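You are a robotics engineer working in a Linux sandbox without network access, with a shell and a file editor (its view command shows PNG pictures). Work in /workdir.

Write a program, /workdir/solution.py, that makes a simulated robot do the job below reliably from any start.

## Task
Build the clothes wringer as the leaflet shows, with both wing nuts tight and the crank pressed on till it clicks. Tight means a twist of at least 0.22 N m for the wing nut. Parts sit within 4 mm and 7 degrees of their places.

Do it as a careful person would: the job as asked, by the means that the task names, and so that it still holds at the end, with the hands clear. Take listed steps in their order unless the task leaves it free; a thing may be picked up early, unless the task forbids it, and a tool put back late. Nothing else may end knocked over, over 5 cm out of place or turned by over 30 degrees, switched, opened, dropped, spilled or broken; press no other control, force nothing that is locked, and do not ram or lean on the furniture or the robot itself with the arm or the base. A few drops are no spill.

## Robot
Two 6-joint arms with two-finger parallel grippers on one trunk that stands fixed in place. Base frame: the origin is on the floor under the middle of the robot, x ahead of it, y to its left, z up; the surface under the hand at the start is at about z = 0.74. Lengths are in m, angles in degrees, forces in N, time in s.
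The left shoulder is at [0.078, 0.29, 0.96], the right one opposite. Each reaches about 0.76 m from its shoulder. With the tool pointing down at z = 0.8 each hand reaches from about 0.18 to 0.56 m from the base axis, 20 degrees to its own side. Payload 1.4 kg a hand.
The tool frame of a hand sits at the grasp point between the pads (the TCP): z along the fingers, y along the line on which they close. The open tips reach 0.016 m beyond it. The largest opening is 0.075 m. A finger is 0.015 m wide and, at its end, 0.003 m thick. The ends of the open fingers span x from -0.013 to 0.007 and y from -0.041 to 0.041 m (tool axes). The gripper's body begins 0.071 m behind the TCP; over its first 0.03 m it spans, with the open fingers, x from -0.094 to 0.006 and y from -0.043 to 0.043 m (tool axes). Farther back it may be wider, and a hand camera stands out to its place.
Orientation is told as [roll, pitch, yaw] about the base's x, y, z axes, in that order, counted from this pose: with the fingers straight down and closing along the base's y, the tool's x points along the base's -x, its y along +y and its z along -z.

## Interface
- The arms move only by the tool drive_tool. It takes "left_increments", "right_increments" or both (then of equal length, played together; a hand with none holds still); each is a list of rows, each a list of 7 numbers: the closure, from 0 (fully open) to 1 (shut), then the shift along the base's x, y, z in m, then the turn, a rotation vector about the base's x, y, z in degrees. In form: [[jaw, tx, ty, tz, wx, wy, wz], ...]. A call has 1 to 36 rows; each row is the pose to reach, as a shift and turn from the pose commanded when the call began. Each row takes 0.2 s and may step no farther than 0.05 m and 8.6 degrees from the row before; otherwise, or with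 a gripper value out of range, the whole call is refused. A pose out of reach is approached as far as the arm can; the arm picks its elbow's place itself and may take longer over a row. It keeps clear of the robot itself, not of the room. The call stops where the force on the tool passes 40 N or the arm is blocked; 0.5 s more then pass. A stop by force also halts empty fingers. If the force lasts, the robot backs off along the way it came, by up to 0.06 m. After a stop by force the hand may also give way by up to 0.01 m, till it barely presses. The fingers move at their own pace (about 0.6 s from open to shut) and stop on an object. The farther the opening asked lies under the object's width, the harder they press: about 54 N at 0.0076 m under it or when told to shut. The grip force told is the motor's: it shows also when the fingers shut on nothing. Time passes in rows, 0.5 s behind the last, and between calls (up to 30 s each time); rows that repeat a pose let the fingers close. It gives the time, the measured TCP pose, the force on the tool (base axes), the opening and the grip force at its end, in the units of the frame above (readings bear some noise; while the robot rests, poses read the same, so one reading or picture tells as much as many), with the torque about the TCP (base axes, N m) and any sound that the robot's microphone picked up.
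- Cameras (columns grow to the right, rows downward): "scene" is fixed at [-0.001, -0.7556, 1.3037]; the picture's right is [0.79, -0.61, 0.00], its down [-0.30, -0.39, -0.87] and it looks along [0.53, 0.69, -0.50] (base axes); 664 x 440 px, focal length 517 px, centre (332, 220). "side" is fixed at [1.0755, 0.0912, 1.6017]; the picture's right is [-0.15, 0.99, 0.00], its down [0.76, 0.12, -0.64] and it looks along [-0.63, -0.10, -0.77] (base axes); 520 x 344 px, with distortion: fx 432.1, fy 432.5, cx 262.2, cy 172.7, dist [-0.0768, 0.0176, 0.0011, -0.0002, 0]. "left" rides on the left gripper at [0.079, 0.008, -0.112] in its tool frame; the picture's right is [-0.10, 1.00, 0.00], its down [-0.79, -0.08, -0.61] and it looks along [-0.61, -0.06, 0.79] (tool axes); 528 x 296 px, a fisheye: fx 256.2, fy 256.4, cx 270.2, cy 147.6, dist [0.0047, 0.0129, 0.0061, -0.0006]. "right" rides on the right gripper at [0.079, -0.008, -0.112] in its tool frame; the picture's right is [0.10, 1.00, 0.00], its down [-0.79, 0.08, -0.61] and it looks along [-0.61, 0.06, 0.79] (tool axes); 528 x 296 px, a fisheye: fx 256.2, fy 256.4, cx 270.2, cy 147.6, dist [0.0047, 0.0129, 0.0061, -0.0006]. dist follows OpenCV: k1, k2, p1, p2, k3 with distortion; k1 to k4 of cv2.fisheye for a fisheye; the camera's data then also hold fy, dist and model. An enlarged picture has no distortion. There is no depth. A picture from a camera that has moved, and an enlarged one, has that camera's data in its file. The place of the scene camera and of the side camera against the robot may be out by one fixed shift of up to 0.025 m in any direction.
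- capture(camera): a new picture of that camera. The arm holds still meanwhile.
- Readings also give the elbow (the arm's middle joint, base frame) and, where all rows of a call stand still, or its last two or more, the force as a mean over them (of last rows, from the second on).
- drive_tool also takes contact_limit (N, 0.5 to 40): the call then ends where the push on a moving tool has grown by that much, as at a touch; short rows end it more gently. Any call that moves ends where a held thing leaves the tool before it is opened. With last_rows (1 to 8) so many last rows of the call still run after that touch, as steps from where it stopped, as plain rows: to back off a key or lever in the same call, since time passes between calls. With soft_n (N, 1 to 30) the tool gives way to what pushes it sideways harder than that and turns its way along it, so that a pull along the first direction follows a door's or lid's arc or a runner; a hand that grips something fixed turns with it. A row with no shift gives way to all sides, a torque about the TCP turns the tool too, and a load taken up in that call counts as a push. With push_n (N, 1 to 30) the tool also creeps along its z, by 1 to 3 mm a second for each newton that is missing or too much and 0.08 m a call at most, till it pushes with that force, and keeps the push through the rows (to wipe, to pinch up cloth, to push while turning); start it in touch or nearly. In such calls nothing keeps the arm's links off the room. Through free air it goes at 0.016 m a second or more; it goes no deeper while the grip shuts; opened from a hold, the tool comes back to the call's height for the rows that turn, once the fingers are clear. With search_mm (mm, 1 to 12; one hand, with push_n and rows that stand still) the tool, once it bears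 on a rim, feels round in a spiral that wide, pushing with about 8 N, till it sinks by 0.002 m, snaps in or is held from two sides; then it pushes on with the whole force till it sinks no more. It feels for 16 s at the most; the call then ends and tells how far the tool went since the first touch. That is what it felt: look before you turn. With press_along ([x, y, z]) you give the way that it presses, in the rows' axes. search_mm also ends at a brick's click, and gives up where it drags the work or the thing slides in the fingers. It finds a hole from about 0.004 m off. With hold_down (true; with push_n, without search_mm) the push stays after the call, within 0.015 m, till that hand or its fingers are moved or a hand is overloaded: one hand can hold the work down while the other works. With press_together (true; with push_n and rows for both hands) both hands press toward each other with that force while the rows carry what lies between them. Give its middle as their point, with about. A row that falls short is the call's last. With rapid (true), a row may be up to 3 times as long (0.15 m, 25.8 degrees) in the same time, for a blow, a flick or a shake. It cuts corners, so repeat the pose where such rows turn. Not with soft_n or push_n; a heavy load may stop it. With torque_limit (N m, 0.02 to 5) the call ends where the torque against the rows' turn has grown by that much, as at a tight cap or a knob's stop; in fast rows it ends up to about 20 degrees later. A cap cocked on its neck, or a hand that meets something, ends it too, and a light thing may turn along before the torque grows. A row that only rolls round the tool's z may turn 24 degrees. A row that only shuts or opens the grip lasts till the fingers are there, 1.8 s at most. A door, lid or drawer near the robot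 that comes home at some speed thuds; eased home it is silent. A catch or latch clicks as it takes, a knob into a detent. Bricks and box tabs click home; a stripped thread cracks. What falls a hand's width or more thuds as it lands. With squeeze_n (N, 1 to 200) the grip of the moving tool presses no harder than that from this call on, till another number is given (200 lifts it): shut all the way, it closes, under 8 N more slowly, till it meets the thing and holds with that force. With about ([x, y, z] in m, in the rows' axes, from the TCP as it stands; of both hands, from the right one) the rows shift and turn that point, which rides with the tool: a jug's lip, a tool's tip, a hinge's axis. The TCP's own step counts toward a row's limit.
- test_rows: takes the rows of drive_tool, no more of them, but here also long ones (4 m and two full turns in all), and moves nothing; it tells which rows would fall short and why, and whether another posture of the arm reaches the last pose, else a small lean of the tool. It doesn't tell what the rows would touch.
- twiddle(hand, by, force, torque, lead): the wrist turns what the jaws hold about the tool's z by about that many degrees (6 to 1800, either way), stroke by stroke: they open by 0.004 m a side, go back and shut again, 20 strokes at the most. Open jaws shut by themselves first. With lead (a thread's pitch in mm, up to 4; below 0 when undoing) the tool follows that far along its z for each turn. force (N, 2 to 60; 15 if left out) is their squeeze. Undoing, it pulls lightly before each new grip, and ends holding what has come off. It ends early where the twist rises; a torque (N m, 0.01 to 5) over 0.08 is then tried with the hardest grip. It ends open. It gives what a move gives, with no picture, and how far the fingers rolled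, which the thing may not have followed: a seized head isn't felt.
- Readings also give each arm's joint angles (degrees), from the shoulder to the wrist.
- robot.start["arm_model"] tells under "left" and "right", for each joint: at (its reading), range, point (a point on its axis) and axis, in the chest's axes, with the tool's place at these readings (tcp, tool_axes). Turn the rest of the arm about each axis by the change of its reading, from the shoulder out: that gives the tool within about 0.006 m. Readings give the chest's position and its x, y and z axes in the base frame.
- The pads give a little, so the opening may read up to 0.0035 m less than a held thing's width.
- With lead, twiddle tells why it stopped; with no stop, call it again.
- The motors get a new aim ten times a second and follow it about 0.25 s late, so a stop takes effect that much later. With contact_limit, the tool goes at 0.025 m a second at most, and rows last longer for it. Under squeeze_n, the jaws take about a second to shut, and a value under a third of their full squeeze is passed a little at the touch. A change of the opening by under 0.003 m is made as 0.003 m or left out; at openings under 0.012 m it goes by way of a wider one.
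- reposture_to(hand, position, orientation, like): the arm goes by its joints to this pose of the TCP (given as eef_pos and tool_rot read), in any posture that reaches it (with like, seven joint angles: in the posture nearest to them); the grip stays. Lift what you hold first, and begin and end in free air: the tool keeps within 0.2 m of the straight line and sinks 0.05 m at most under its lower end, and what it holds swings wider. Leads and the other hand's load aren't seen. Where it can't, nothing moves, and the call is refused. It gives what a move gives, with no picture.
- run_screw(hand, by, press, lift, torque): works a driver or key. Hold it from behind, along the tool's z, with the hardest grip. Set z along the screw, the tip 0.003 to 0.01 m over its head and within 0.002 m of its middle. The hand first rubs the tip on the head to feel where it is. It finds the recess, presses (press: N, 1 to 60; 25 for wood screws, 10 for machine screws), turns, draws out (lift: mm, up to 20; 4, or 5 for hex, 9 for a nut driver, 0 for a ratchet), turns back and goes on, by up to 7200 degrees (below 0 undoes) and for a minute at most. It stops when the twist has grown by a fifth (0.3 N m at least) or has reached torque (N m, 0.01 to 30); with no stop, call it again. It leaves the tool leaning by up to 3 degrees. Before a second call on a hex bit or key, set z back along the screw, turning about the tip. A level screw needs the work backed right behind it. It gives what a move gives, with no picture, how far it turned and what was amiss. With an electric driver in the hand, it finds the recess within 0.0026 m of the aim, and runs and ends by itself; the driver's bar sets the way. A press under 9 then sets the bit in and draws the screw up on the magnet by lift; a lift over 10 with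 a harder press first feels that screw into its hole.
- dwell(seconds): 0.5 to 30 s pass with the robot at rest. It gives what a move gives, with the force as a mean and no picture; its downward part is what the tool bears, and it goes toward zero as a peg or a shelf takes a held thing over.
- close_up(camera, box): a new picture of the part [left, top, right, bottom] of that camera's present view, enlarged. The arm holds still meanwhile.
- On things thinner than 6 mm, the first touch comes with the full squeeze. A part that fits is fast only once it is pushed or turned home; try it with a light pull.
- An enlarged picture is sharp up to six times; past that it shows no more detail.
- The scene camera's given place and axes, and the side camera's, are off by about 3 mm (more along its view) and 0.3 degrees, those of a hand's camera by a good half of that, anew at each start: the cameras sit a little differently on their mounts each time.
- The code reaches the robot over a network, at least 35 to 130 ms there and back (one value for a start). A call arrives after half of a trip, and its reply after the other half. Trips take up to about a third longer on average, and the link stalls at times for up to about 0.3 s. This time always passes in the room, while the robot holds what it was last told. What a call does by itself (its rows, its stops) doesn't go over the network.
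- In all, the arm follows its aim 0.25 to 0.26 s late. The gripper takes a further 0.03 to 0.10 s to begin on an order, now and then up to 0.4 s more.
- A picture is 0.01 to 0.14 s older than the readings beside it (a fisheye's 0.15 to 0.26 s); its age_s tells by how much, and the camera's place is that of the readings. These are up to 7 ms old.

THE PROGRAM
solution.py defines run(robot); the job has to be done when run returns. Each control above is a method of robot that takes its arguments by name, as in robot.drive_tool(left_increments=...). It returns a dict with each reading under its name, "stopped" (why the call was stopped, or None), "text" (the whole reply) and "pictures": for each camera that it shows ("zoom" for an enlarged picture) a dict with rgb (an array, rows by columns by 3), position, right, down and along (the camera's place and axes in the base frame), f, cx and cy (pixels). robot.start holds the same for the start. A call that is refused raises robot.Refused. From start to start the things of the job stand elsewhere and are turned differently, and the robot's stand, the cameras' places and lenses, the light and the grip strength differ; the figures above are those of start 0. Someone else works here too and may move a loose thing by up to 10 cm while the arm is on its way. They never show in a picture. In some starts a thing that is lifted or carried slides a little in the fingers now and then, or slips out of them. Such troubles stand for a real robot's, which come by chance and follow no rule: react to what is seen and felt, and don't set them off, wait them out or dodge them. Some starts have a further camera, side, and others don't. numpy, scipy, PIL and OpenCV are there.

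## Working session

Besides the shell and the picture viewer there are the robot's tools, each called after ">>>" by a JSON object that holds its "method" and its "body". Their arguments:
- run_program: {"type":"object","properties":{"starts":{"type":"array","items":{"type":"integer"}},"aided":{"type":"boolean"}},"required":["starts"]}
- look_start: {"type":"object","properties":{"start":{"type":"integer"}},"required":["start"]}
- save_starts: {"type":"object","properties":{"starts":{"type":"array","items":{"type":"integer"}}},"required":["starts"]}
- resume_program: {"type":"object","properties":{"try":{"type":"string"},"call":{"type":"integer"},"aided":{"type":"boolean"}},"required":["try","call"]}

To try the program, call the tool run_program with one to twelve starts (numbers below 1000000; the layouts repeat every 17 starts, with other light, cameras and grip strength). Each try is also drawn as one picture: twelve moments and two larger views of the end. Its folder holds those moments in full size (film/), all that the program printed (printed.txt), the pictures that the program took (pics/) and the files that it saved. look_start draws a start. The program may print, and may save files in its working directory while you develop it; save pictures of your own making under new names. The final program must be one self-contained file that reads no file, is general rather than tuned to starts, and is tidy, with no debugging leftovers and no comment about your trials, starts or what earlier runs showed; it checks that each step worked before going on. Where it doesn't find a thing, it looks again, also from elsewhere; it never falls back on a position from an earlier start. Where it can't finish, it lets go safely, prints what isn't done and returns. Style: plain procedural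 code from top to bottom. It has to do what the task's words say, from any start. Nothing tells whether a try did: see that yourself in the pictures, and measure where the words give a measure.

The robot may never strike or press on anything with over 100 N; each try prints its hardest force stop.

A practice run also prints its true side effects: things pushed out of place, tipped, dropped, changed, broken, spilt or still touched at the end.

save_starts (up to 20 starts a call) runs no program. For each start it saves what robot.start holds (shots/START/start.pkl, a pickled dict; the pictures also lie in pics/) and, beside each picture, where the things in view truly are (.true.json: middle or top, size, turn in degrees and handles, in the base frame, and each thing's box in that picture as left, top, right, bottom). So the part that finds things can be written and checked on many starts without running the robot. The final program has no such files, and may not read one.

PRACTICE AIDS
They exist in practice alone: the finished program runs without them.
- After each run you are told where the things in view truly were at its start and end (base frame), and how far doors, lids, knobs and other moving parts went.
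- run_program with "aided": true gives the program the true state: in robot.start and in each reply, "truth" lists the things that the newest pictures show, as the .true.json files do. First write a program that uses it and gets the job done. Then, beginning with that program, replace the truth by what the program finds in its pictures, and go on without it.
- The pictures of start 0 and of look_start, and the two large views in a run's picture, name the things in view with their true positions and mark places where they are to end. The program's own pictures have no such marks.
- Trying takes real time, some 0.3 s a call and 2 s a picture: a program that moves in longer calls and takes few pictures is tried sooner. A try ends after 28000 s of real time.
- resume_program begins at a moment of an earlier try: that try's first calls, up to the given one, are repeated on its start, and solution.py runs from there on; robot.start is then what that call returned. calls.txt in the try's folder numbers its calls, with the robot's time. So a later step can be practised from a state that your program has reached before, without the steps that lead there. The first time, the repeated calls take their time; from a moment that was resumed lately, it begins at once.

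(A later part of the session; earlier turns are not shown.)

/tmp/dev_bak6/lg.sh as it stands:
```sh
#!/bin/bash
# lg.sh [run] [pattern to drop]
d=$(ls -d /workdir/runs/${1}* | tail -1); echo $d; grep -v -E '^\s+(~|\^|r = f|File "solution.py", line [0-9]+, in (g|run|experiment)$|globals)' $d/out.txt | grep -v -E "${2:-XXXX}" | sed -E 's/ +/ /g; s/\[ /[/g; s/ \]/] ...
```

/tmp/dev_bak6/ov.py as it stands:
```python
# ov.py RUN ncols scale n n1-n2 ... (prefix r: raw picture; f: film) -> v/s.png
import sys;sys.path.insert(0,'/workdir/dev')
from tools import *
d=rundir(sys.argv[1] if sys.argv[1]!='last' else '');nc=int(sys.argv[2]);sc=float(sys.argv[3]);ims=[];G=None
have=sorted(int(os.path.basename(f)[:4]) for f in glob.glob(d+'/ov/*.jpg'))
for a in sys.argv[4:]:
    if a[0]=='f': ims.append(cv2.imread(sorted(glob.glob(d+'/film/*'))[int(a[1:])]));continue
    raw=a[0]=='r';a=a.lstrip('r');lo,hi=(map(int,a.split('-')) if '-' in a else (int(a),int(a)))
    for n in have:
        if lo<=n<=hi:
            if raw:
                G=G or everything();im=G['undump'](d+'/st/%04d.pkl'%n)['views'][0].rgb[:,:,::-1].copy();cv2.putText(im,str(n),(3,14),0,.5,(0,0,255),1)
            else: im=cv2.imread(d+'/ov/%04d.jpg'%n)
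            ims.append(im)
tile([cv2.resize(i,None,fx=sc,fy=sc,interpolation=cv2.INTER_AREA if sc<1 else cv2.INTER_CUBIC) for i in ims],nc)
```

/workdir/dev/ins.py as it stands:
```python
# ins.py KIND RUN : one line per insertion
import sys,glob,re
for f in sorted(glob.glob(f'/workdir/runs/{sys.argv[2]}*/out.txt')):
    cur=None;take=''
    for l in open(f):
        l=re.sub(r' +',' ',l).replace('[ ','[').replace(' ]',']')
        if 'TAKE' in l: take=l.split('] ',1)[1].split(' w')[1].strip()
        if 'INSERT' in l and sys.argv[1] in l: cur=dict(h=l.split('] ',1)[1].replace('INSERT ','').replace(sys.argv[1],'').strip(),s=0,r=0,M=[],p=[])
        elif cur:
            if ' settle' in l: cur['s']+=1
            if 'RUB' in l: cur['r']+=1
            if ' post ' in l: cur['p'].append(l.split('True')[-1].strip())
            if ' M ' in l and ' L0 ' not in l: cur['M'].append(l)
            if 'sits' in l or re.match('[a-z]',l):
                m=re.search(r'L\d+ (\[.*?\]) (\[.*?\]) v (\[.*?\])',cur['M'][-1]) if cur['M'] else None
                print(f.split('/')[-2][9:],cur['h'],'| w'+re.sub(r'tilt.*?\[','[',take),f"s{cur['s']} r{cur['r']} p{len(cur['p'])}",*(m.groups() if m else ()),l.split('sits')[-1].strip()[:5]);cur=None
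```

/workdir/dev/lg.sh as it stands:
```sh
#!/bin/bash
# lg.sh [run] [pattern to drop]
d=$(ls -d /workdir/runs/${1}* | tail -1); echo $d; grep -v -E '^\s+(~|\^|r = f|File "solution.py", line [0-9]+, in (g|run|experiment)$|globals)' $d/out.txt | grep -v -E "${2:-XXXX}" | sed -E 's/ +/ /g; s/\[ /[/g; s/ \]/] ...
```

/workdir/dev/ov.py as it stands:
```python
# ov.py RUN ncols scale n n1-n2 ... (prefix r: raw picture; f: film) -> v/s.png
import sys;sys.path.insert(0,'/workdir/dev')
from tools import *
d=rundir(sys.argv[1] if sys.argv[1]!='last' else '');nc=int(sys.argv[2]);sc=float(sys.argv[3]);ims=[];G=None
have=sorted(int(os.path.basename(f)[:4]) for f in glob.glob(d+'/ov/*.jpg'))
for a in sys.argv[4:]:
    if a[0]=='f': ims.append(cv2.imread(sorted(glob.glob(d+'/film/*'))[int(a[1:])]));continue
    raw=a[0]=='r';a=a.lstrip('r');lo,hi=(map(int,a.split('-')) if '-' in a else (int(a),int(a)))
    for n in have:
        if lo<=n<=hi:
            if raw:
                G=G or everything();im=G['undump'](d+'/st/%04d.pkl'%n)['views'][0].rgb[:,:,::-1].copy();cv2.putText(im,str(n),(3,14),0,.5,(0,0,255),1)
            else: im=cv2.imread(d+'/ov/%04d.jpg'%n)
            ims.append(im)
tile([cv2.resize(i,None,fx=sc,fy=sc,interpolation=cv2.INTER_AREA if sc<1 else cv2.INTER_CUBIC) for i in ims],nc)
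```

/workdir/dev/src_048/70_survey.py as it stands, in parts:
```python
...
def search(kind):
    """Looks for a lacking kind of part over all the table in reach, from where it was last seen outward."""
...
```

View /workdir/v/s.png

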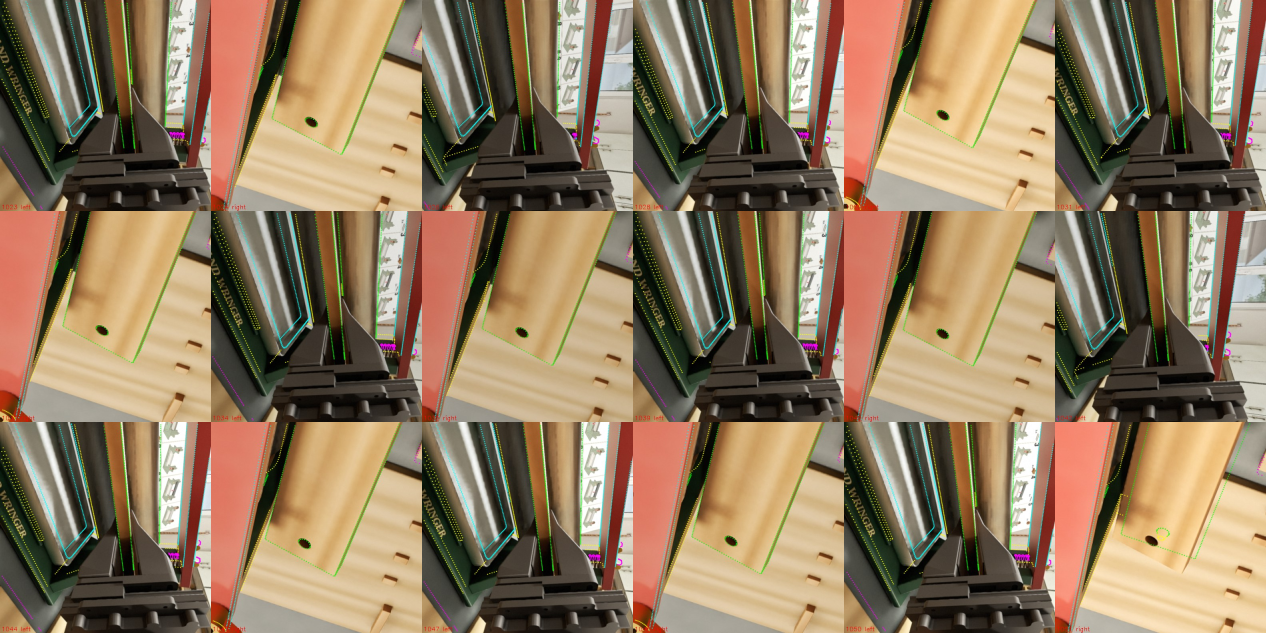

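```bash
cd /workdir && dev/lg.sh 048_start65 | awk -F'[][ ]' '$2>=1057 && $2<=1078' | grep -v "feed board" | cut -c1-150; echo; for r in runs/048*; do echo -n "${r#*start}: "; grep -c "frame.*BOLD" $r/out.txt; done | tr '\n' ' '; python3 - <<'E'
import glob,re
import numpy as np
from collections import defaultdict
# accepted bold frame fits, and vagueness at the last look before easing in, by kind
V=defaultdict(list);B=defaultdict(list)
for f in sorted(glob.glob('/workdir/runs/048*/out.txt')):
    L=[re.sub(r' +',' ',l).replace('[ ','[').replace(' ]',']') for l in open(f)];kind=None;first=False
    for a,l in zip(L,L[1:]):
        if 'INSERT' in l: kind=re.search(r'INSERT . ([a-z ]+) ',l)[1];first=True
        if 'STROKE' in l: kind='stroke'
        if first and ' settle' in l:
            m=re.search(r' v \[(.*?)\]',a); first=False
            if m: V[kind].append(max(map(float,m[1].split())))
        if 'frame' in l and 'BOLD' in l:
            e=int(re.search(r' e(-?\d+)',l)[1]);n=int(re.search(r' n(\d+)',l)[1]);e0=int(re.search(r' e(-?\d+)',a)[1])
            if e-6-.06*n>max(e0,6): B[kind].append((f.split('/')[-2][9:],l.split(']')[0][1:].split()[0],e0,e))
for k in V: print(k,np.sort(V[k]).tolist())
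for k in B: print(k,B[k])
E
```

```text
[1060 2101s] post l True [-202.1 148.5 345.5]
[1061 2101s] fit l frame 0.67 n67 x10 e13 [-2.4 -5.1 0.1] [0.1 0. 0.4]
[1062 2101s] fit l frame 0.76 n162 x2 e54 [0.3 0.1 1.2] [0.7 -0.3 -0.2]
[1063 2101s] fit l frame 0.45 n154 x0 e4 [0.1 0.2 -0.5] [0. 0.3 -0.5]
[1063 2101s] fit l frame 0.49 n161 x4 e11 BOLD [-1.5 3.5 3.4] [0. -0.3 -2.1]
[1063 2101s] M l L0 [-83.8 10.3 93.9] [4. -6.2 1.5] v [0.9 1.8] F 
[1063 2101s] sits False [[-31.0, 10.0, 5.6], [-23.6, 10.7, -11.8]]
[1065 2112s] post l True [-188.4 244.5 259.5]
[1066 2112s] fit l frame 0.62 n47 x4 e8 [-1.4 -1.7 -3.] [0.2 -0.2 0.4]
[1067 2112s] fit l frame 0.72 n90 x5 e25 [-1.9 -0. 1.6] [-0.3 0.9 -0.2]
[1068 2112s] fit l frame 0.69 n147 x3 e38 [0.5 1.3 -0.6] [-0.1 0.1 -0.8]
[1068 2112s] M l L0 [-40.7 14.6 108.8] [0.9 -6.4 0.6] v [2.6 2.4] F 
[1068 2112s] sits False [[14.4, 14.6, 13.6], [17.1, 14.7, 10.0]]
[1071 2127s] post r True [-205.9 -140. 343.]
[1072 2127s] fit r frame 0.72 n51 x8 e12 [2.9 -4.2 -2.] [0.1 -0. 0.1]
[1073 2127s] fit r frame 0.71 n143 x2 e40 [0.1 -1.2 -0.8] [0.3 0. 0.]
[1073 2127s] M r UNSEEN L0 [-56.5 0. 97.] [0. -0. 0.] v [3.6 3.6] F 
[1073 2127s] sits False [[0.0, 0.0, 0.0], [0.0, 0.0, 0.0]]
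[1073 2127s] RECOVER
[1077 2140s] fit l frame 0.67 n63 x5 e14 [-1.2 -3.7 -1.2] [-0.1 0.1 -0.2]

54: 3 55: 5 57: 11 58: 0 59: 4 62: 1 64: 2 65: 26 67: 3 68: 4 73: 5 77: 5 drip pan [0.5, 0.5, 0.5, 0.5, 0.5, 0.5, 0.6, 0.7, 0.7, 0.8, 0.8, 0.9]
bottom bearing [0.7, 0.7, 0.7, 0.7, 0.7, 0.8, 0.8, 0.8, 0.8, 0.8, 0.8, 0.8, 0.8, 0.8, 0.8, 0.9, 0.9, 0.9, 0.9, 0.9, 0.9, 0.9, 1.0, 1.3]
grey roller [0.6, 0.6, 0.7, 1.0, 1.0, 1.0, 1.0, 1.1, 1.1, 1.1, 1.2, 1.2]
tall bearing [0.7, 0.7, 0.7, 0.8, 0.8, 0.8, 0.8, 0.8, 0.8, 0.8, 0.8, 0.8, 0.8, 0.8, 0.8, 0.8, 0.8, 0.8, 0.8, 0.8, 0.8, 0.8, 0.9, 0.9]
cream roller [0.3, 0.3, 0.3, 0.3, 0.3, 0.3, 0.4, 0.7, 0.8, 0.8, 0.8, 1.1]
pinned bearing [0.6, 0.7, 0.7, 0.7, 0.7, 0.7, 0.7, 0.7, 0.7, 0.7, 0.7, 0.7, 0.7, 0.7, 0.7, 0.8, 0.8, 0.8, 0.8, 0.8, 0.8, 0.8, 0.8, 0.8, 0.8, 0.8]
spring [0.4, 0.4, 0.4, 0.4, 0.4, 0.4, 0.4, 0.4, 0.4, 0.4, 0.5, 0.5, 0.5, 0.5, 0.5, 0.5, 0.5, 0.5, 0.5, 0.5, 0.6, 0.6, 0.8, 0.8]
bridge [0.9, 0.9, 1.0, 1.0, 1.0, 1.0, 1.4, 1.5, 1.6, 1.7, 1.7, 1.9]
wing nut [0.8, 0.8, 0.8, 0.8, 0.9, 0.9, 0.9, 0.9, 0.9, 0.9, 0.9, 0.9, 0.9, 1.0, 1.0, 1.0, 1.0, 1.0, 1.1, 1.4, 1.5, 2.1, 2.1, 2.2]
feed board [0.5, 0.5, 0.6, 0.6, 0.6, 0.6, 0.7, 0.7, 0.7, 0.9, 0.9, 0.9, 1.0, 1.0, 1.1, 1.2, 1.2, 1.3, 1.3, 1.3, 1.4, 1.4, 1.5, 2.3]
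crank [0.6, 0.6, 0.7, 0.7, 0.7, 0.7, 0.7, 0.8, 0.8, 0.9]
wing nut [('57', '495', -2, 19), ('57', '503', -8, 30), ('57', '514', 10, 21), ('77', '795', 7, 27)]
spring [('64', '377', 32, 55)]
stroke [('65', '771', 14, 28), ('65', '835', 5, 24), ('65', '852', 8, 22), ('65', '857', -4, 22), ('73', '795', 1, 20), ('77', '926', 10, 28)]
feed board [('65', '944', 16, 44)]
bridge [('73', '518', -1, 21)]
```

```bash
cd /workdir && python3 dev/ins.py "drip pan" 048; dev/lg.sh 048_start59 | awk -F'[][ ]' '$2>=36 && $2<=80' | grep -v "fit . frame" | cut -c1-150 | head -60; grep -h -A1 "sits" runs/048*/out.txt | grep -B1 "ended at" | grep -E "sits.*\], \[" | awk 'NR%5==1' | head -0; for r in runs/048*; do grep -m1 -A1 "sits" $r/out.txt | tr '\n' ' '; echo; done; grep -n "def frame_model" -A26 src/20_models.py
```

```text
54 r  [0. 0. 12.5] h1 tilt45 yaw66 | w1 [-49.6 -60. 16.] s2 r0 p1 [-3.6 0.4 31.2] [0.1 -19.7 0.1] [0.3 0.3] True 
55 r  [0. 0. 12.5] h1 tilt20 yaw91 | w1 [49.6 40. 16.] s2 r0 p1 [0. 0.6 14.9] [0.1 -0.3 0.2] [0.6 0.3] True 
57 r  [0. 0. 12.5] h1 tilt38 yaw80 | w1 [-49.6 -60. 16.] s2 r0 p1 [-1. -0.4 23.1] [-0.1 -9.8 0.1] [0.3 0.3] True 
58 r  [0. 0. 12.5] h1 tilt50 yaw89 | w1 [49.6 -60. 16.] s1 r0 p1 [-0.6 -0.8 14.9] [0. 0.4 0.3] [0.3 0.7] True 
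59 r  [0. 0. 12.5] h1 tilt37 yaw62 | w1 [49.6 60. 16.] s5 r0 p1 [-0.9 2.5 32.4] [0.3 -20.8 -0.2] [0.5 0.3] False
62 r  [0. 0. 12.5] h1 tilt44 yaw70 | w1 [-49.6 -60. 16.] s2 r0 p1 [-1.8 1.1 30.1] [-0.1 -19.9 -0.1] [0.3 0.3] True 
64 r  [0. 0. 12.5] h1 tilt40 yaw78 | w1 [-49.6 -60. 16.] s2 r0 p1 [-1.5 -0.5 23.7] [-0.2 -10.1 -0.] [0.3 0.3] True 
65 l  [0. 0. 12.5] h1 tilt11 yaw-86 | w1 [49.6 60. 16.] s2 r0 p1 [-0.4 0.1 14.2] [0.1 -0.1 0.3] [0.3 0.5] True 
67 r  [0. 0. 12.5] h1 tilt55 yaw66 | w1 [-49.6 -60. 16.] s1 r0 p1 [-6.4 0.1 39.2] [-0.3 -29.8 0.2] [0.4 0.4] True 
68 r  [0. 0. 12.5] h1 tilt50 yaw90 | w1 [49.6 -60. 16.] s3 r0 p1 [0.9 -0.1 13.8] [-0.4 -0.3 0.2] [0.3 0.4] True 
73 r  [0. 0. 12.5] h1 tilt42 yaw80 | w1 [-49.6 -60. 16.] s2 r0 p1 [-1.1 0.8 21.9] [0.2 -10.2 0.2] [0.3 0.3] True 
77 r  [0. 0. 12.5] h1 tilt20 yaw88 | w1 [-49.6 40. 16.] s2 r0 p1 [0.7 0.8 14.7] [0.1 -0.6 0.1] [0.5 0.3] True 
[38 89s] fit r drip pan 0.87 n271 x0 e123 [-1.1 -0.5 -0.9] [-0.3 -0.2 -0.1]
[40 91s] fit r drip pan 0.84 n307 x4 e128 [1.5 -3.4 1.9] [-0.4 -0. -0.4]
[42 94s] fit r drip pan 0.78 n284 x9 e99 [-3. -0.2 1.8] [0.1 0. -0.1]
[44 96s] took 2.6 [0. -2.3 -0.6] [-0.3 0. 0.]
[46 98s] fit r drip pan 0.80 n214 x11 e77 [-4.3 -0.7 -1.4] [-0.2 2. -1.3]
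[46 98s] INSERT r drip pan [0. 0. 12.5] h1 tilt37 yaw62
[48 111s] fit r drip pan 0.67 n80 x148 e-29 [-8. -0.7 3.3] [0.9 -0.1 -2.1]
[48 111s] fit r drip pan 0.71 n80 x99 e-10 BOLD [-9.5 -2.4 3.6] [-0.2 -1.3 -1.7]
[48 111s] M r UNSEEN L23 [-1.2 -0.1 54.7] [0.2 -20.4 0.2] v [3.3 3.2] F [-3. -2. -1.]
[49 118s] post l True [-232.8 180.5 180.4]
[50 118s] fit l drip pan 0.85 n149 x1 e65 [0.1 1.5 0.4] [0.2 0.3 0.4]
[50 118s] M l L23 [-0.6 0.7 55.4] [0.5 -20.2 0.4] v [0.8 0.6] F [-1. -2. -1.]
[51 118s] fit l drip pan 0.85 n151 x0 e65 [-0.2 0.6 0.4] [0. 0. 0.2]
[51 118s] M l L23 [-0.6 0.9 55.5] [0.5 -20.2 0.4] v [0.8 0.5] F [-1. -2. -1.]
[52 122s] settle r [-0.2 -2.3 2.1] [-0.1 0.4 -0.3]
[53 122s] fit r drip pan 0.65 n50 x3 e11 [-0.6 -0.3 -1.2] [0. -0.3 -0.3]
[54 122s] fit l drip pan 0.86 n142 x1 e62 [-0. 0.6 0.5] [0.1 0.1 0.3]
[54 122s] M rl L9 [-1.9 -3.5 40.] [0.1 -19.9 -0.7] v [0.6 0.3] F [-0. 0. -0.]
[55 126s] settle r [-0.9 -0.2 -2.4] [-0.6 -0. 0.2]
[56 126s] fit r drip pan 0.66 n48 x3 e10 [-0.4 -0.1 -0.3] [-0. -0.3 -0.1]
[57 126s] fit l drip pan 0.87 n143 x2 e64 [0.1 0.7 0.7] [-0. -0.1 0.3]
[57 126s] M rl L9 [-4.3 0. 35.9] [-0.5 -20.2 0.1] v [0.6 0.3] F [1. 0. -1.]
[59 129s] fit r drip pan 0.69 n48 x1 e12 [-0.1 -0.1 -0.2] [-0. -0.3 -0.1]
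[60 129s] fit l drip pan 0.87 n144 x1 e64 [0.2 0.6 0.4] [-0. 0. 0.2]
[60 129s] M rl L1 [-3.6 1. 33.4] [-0.4 -20.5 0.1] v [0.5 0.3] F [0. -1. -1.]
[62 132s] fit r drip pan 0.66 n44 x0 e10 [-0.1 -0. -0.1] [-0. -0.2 -0.1]
[63 132s] fit l drip pan 0.86 n139 x2 e61 [0.4 0.4 0.8] [0. -0. 0.2]
[63 132s] M rl L1 [-1.3 2.5 33.5] [-0. -21.1 -0.] v [0.5 0.3] F [1. -0. -0.]
[65 138s] settle r [-0.5 -0.3 3.9] [0.3 -0.1 -0.1]
[66 138s] fit r drip pan 0.63 n52 x0 e11 [-0.2 0.1 0.1] [0.2 0.2 -0.1]
[67 138s] fit l drip pan 0.87 n144 x1 e65 [-0.2 0.4 0.5] [0. 0.1 0.4]
[67 138s] M rl L9 [-5. -1.8 42.6] [0.3 -20. -0.2] v [0.8 0.5] F [-1. -0. -1.]
[69 142s] fit r drip pan 0.67 n42 x0 e10 [-0. -0. -0.3] [-0. -0.2 -0.2]
[70 142s] fit l drip pan 0.87 n137 x1 e61 [0.2 0.7 0.4] [-0. 0.1 0.3]
[70 142s] M rl L1 [-2.7 -0.1 33.4] [0.6 -20.6 -0.2] v [0.7 0.4] F [1. 0. -1.]
[72 145s] fit r drip pan 0.69 n41 x0 e11 [0.1 0. -0.1] [-0. -0.1 -0.1]
[73 145s] fit l drip pan 0.85 n136 x1 e58 [0.3 0.7 0.4] [-0. 0. 0.2]
[73 145s] M rl L1 [-1.3 0.6 32.3] [0.8 -20.9 -0.2] v [0.6 0.3] F [-1. -1. 0.]
[75 151s] settle r [-1.1 0.7 3.7] [-0.1 0. 0.2]
[76 151s] fit r drip pan 0.65 n48 x0 e11 [-0. 0.5 -0.1] [0.3 -0.4 -0.5]
[77 151s] fit l drip pan 0.86 n140 x1 e61 [0.1 0.6 0.1] [0.1 0.4 0.4]
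[77 151s] M rl L9 [-5.1 2.9 41.5] [-0.1 -20. 0.3] v [0.7 0.5] F [0. 1. -1.]
[78 155s] settle r [-0.2 -1.2 0.7] [-0.3 -0.1 -0.2]
[79 155s] fit r drip pan 0.64 n55 x0 e12 [0.1 0. -0.2] [-0. -0.2 -0.1]
[80 155s] fit l drip pan 0.86 n139 x0 e61 [0.1 0.3 0.2] [0. 0.2 0.3]
[80 155s] M rl L9 [-3.7 0.2 39.] [-0.3 -20. -0.1] v [0.7 0.4] F [-0. -1. 0.]
[65 131s]  sits True [[-1.2, -0.4, 0.2], [-0.6, -0.4, 1.8]] [65 131s]  ended at [-0.9 -0.2 12.8] [  -1.33   -0.75 -179.79] 
[64 137s]  sits True [[-1.7, 0.2, 0.7], [1.3, 0.2, 2.1]] [64 137s]  ended at [-0.2  1.  13.7] [  -0.35   -0.68 -179.09] 
[65 136s]  sits True [[-0.7, -0.2, 0.1], [0.0, -0.2, -0.4]] [65 136s]  ended at [-0.4 -0.  12.3] [  -0.14    0.23 -179.76] 
[63 134s]  sits True [[-0.9, 0.9, 0.3], [-1.6, 0.9, 1.4]] [63 134s]  ended at [-1.2  0.7 12.8] [  0.95   0.54 179.78] 
[90 166s]  sits False [[-3.3, 1.5, 6.3], [-1.8, 1.6, 0.1]] [93 182s]  post l True [-235.1   49.4  240.3] 
[64 136s]  sits True [[-0.4, 0.5, -0.3], [-0.1, 0.5, 1.7]] [64 136s]  ended at [-0.2  0.6 12.7] [  -0.83   -0.94 -179.91] 
[64 133s]  sits True [[-1.2, 0.9, -0.2], [-1.3, 0.9, -0.5]] [64 133s]  ended at [-1.3  0.9 12.2] [ -0.14  -0.14 179.98] 
[88 197s]  sits True [[1.7, 0.6, -1.7], [2.7, 0.6, -0.8]] [88 197s]  ended at [ 2.2  0.9 11.8] [-0.27 -0.73  0.3 ] 
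[66 147s]  sits True [[0.2, 0.3, -0.5], [-1.5, 0.3, 1.4]] [66 147s]  ended at [-0.7 -0.1 12.5] [  0.79   0.87 179.48] 
[85 159s]  sits True [[-1.9, 0.9, 0.0], [-1.1, 0.9, 1.3]] [85 159s]  ended at [-1.5  1.1 12.7] [  -0.73   -0.59 -179.77] 
[71 144s]  sits True [[-1.2, 0.3, 0.0], [-0.2, 0.3, 0.0]] [71 144s]  ended at [-0.7  0.6 12.3] [  -0.45    0.   -179.68] 
[68 141s]  sits True [[2.0, 1.0, 0.4], [-0.6, 1.0, -0.0]] [68 141s]  ended at [ 0.7  0.3 12.6] [  0.1   -0.21 179.23] 
13:def frame_model():
14-    """Origin under the middle of the base, x away from the robot, the rollers along y."""
15-    shapes = [block((-74.2, 74.2), (-149.5, 149.5), (1, 11.6))]
16-    for side in (1, -1):
17-        cheek = (side * 117.2, side * 134.7)
18-        shapes.append(prism([(-65.5, 11.6), (65.5, 11.6), (27.4, 69.3), (-27.4, 69.3)], *cheek, axis=1))
19-        shapes.append(block((side * 53, side * 56), (-60.5, 60.5), (11.6, 15.6)))
20-        shapes.append(block((-29, 29), (side * 103, side * 106), (11.6, 15.6)))
21-        for way in (1, -1):
22-            shapes.append(block((way * 14.35, way * 27), cheek, (69.3, 184.7)))
23-            shapes.append(prism([(way * 27, 66.3), (way * 27, 96.9), (way * 74.8, 96.9), (way * 74.8, 89.3)], *cheek, axis=1))
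24-            shapes.append(lathe([(96.9, 2.9), (108.5, 2.9), (111.5, 1.8)], (way * 56.5, side * 126), sides=14))
25-            stud = [(184.7, 2.9), (205, 2.9), (205.8, 2.3)] if side != way else [(184.7, 2.9), (193.3, 2.9), (196.3, 1.8)]
26-            shapes.append(lathe(stud, (way * 20.7, side * 126), sides=14))
27-    return make_model(shapes)
28-
29-
30-def bearing_model(height, groove_above, groove_below, extra=()):
31-    """Origin under the middle, the shaft's grooves along y."""
32-    arc = np.linspace(0, np.pi, 9)
33-    xs, cuts = np.r_[-12.1, -6.8 * np.cos(arc), 12.1], np.r_[0, 6.8 * np.sin(arc), 0]
34-    shapes = [prism([(xs[k], z) for k in (n, n + 1) for z in (groove_below * cuts[k], height - groove_above * cuts[k])],
35-                    -13.5, 13.5, axis=1) for n in range(len(xs) - 1)]
36-    shapes += [block((a * 12.1, a * 18.9), (b * 9.8, b * 13.5), (0, height)) for a in (1, -1) for b in (1, -1)]
37-    return make_model(shapes + list(extra), 1.0)
38-
39-
```

```bash
cd /workdir && dev/lg.sh 048_start59 | awk -F'[][ ]' '$2>=81 && $2<=97' | cut -c1-150 | head -40; python3 dev/ov.py 048_start59 3 0.8 83-96; grep -h -B3 -A12 "sits False" runs/048_start{54,62}/out.txt | grep -E "sits|post|ended" | sed -E 's/ +/ /g'
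```

```text
[82 159s] fit r frame 0.70 n86 x2 e23 [0.1 -0.1 -0.5] [0.4 0.5 0.1]
[82 159s] fit r drip pan 0.67 n44 x1 e11 [-0.2 0. -0.3] [-0. -0.2 -0.2]
[83 159s] fit l frame 0.64 n78 x0 e17 [-0.2 0.2 -0.] [0.2 0. -0.1]
[83 159s] fit l drip pan 0.86 n136 x1 e60 [0.3 0.6 0.6] [-0. 0. 0.2]
[83 159s] M rl L1 [-2.4 1.9 33.3] [0. -20.4 -0.1] v [0.6 0.3] F [0. -1. -0.]
[85 161s] fit r frame 0.67 n84 x1 e21 [-0.2 0.3 -0.] [0.1 0.2 -0.]
[85 161s] fit r drip pan 0.66 n44 x0 e11 [-0. -0. -0.1] [-0. -0.1 -0.1]
[86 161s] fit l frame 0.66 n78 x0 e18 [-0.2 0.1 -0.] [0.2 0.1 -0.1]
[86 161s] fit l drip pan 0.87 n136 x1 e60 [0.3 0.7 0.3] [-0.1 0. 0.3]
[86 161s] M rl L1 [-0.9 2.5 32.4] [0.3 -20.8 -0.2] v [0.5 0.3] F [0. 1. -1.]
[89 166s] fit r frame 0.63 n152 x11 e29 [2.2 -1.7 0.7] [-0.2 0.2 -0.4]
[89 166s] fit r drip pan 0.84 n61 x11 e22 [-4.4 1.6 4.8] [1.9 0.3 1.]
[90 166s] fit l frame 0.72 n83 x0 e25 [-0.2 -0.1 -0.1] [0.1 0. -0.1]
[90 166s] fit l drip pan 0.90 n148 x6 e69 [0.3 -0.9 1.5] [0.2 -0.7 -0.2]
[90 166s] M rl L0 [-2.5 1.9 15.7] [1.9 -0. 0.5] v [0.6 0.4] F 
[90 166s] sits False [[-3.3, 1.5, 6.3], [-1.8, 1.6, 0.1]]
[93 182s] post l True [-235.1 49.4 240.3]
[94 182s] fit l frame 0.73 n137 x1 e42 [1.9 1.3 0.5] [-0. -0.1 0.4]
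[95 182s] fit l frame 0.71 n110 x6 e30 [-0.4 0.3 -1.4] [0.3 0.2 -0.3]
[95 182s] fit l drip pan 0.89 n212 x5 e97 [-1.1 3.1 1.] [0.8 0. -0.5]
[95 182s] M l L0 [-0.5 3. 13.] [0.8 0. -0.5] v [0.7 0.6] F 
[95 182s] sits True [[0.3, 3.4, 1.8], [-1.3, 3.4, -0.8]]
[95 182s] ended at [-0.5 3. 13.] [0. -1.24 179.51]
[95 182s] == CK drip pan wall 934 cpu 148
[95 182s] TAKE l bottom bearing [-132.7 31.3 15.6] w27 tilt50 yaw-0 [-11. 0. 18.]
[343 590s] sits False [[1.1, 1.0, 14.6]]
[346 606s] post l True [-43.5 195.4 341.2]
[348 606s] sits False [[0.5, 0.1, 14.8]]
[349 611s] post l True [-41.7 197.3 340.4]
[351 611s] sits False [[2.8, -1.7, 4.5]]
[353 625s] post r True [-212.4 119.8 181.7]
[355 625s] sits False [[0.0, 0.0, 0.0]]
[1039 1969s] sits False [[4.7, -4.5, -0.1], [1.7, -4.5, -2.7]]
[1042 1990s] post l True [-198.4 237.2 256.4]
[1045 1990s] sits True [[2.5, 0.1, -1.7], [0.4, 0.2, -0.1]]
[1045 1990s] ended at [-55.1 0.2 96.1] [-0.36 -0.2 -0.47]
[334 592s] sits False [[0.2, -1.6, 14.4]]
[338 612s] post l True [ 2.3 206.1 336.1]
[340 612s] sits False [[0.6, 0.3, 13.9]]
[342 624s] post l True [-214.6 134.6 181.5]
[344 624s] sits False [[0.0, 0.0, 0.0]]
[347 640s] post r True [-139.1 131.7 303.8]
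[349 640s] sits False [[0.0, 0.0, 0.0]]
```

View /workdir/v/s.png

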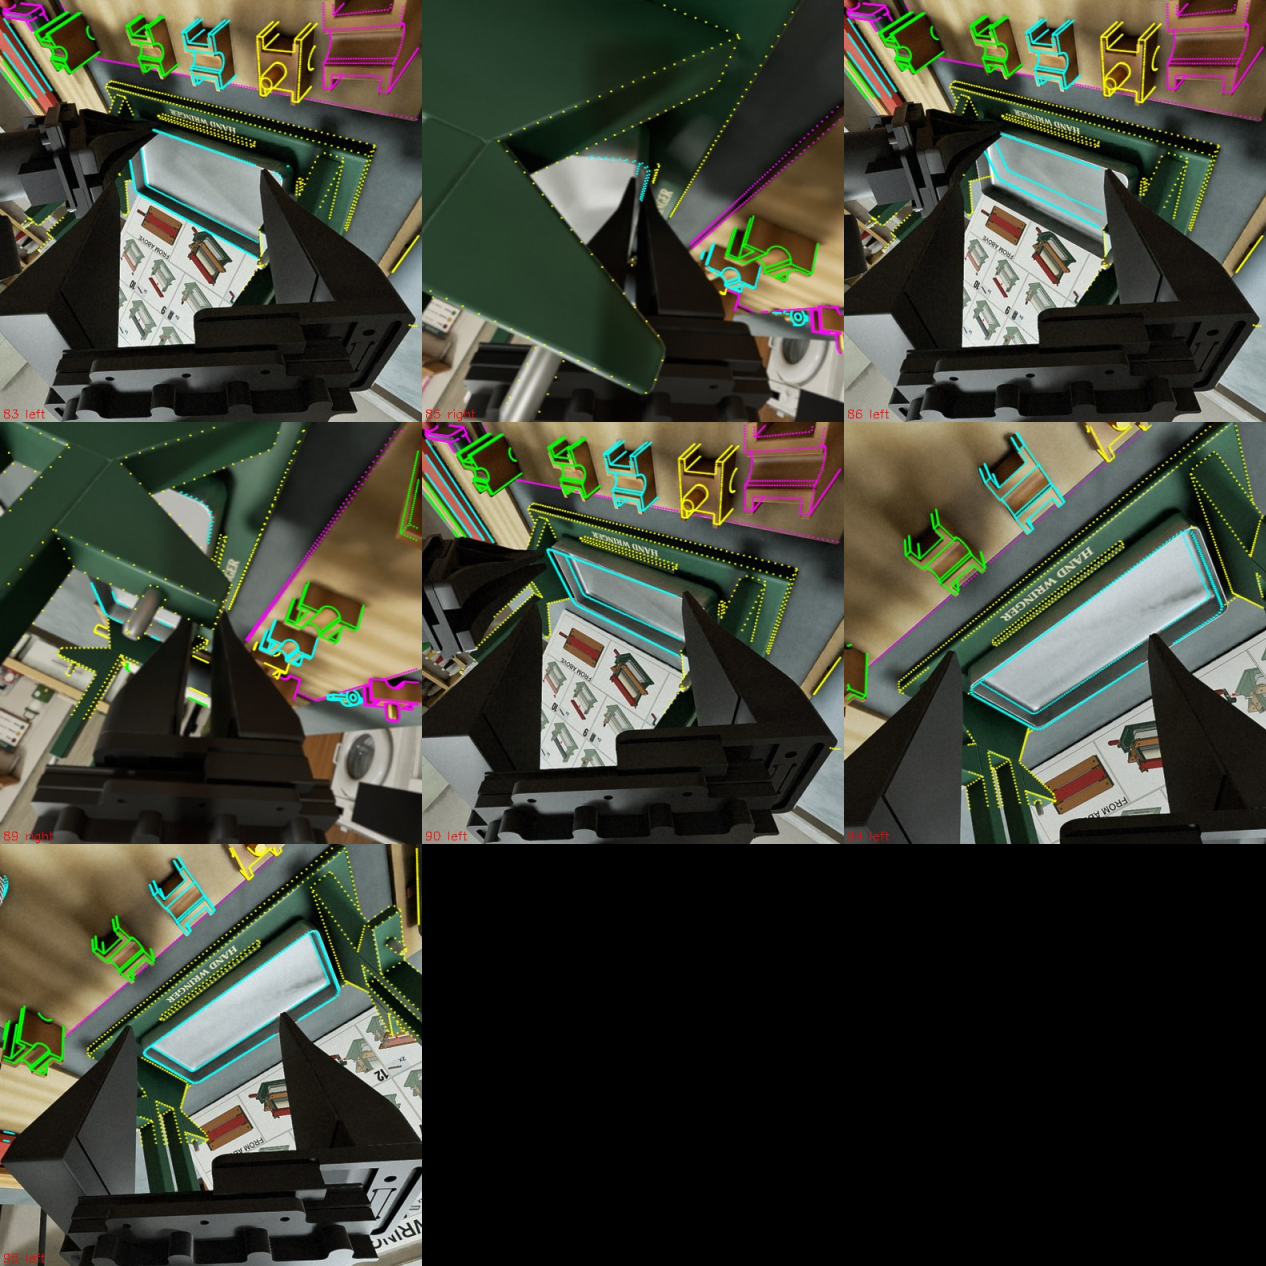

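```bash
cd /workdir && wc -l src/*.py && df -h . | tail -1 && du -sh runs
```

```text
   203 src/10_geometry.py
   156 src/20_models.py
   208 src/30_vision.py
   205 src/40_arms.py
   267 src/50_motion.py
   179 src/60_sight.py
   245 src/65_search.py
   140 src/70_survey.py
   294 src/75_grips.py
    46 src/80_seats.py
   231 src/85_handling.py
   113 src/88_nuts.py
    83 src/89_crank.py
   251 src/90_fitting.py
    98 src/95_job.py
  2719 total
/dev/vda        252G  2.9G   79G   4% /
1.2G	runs
```

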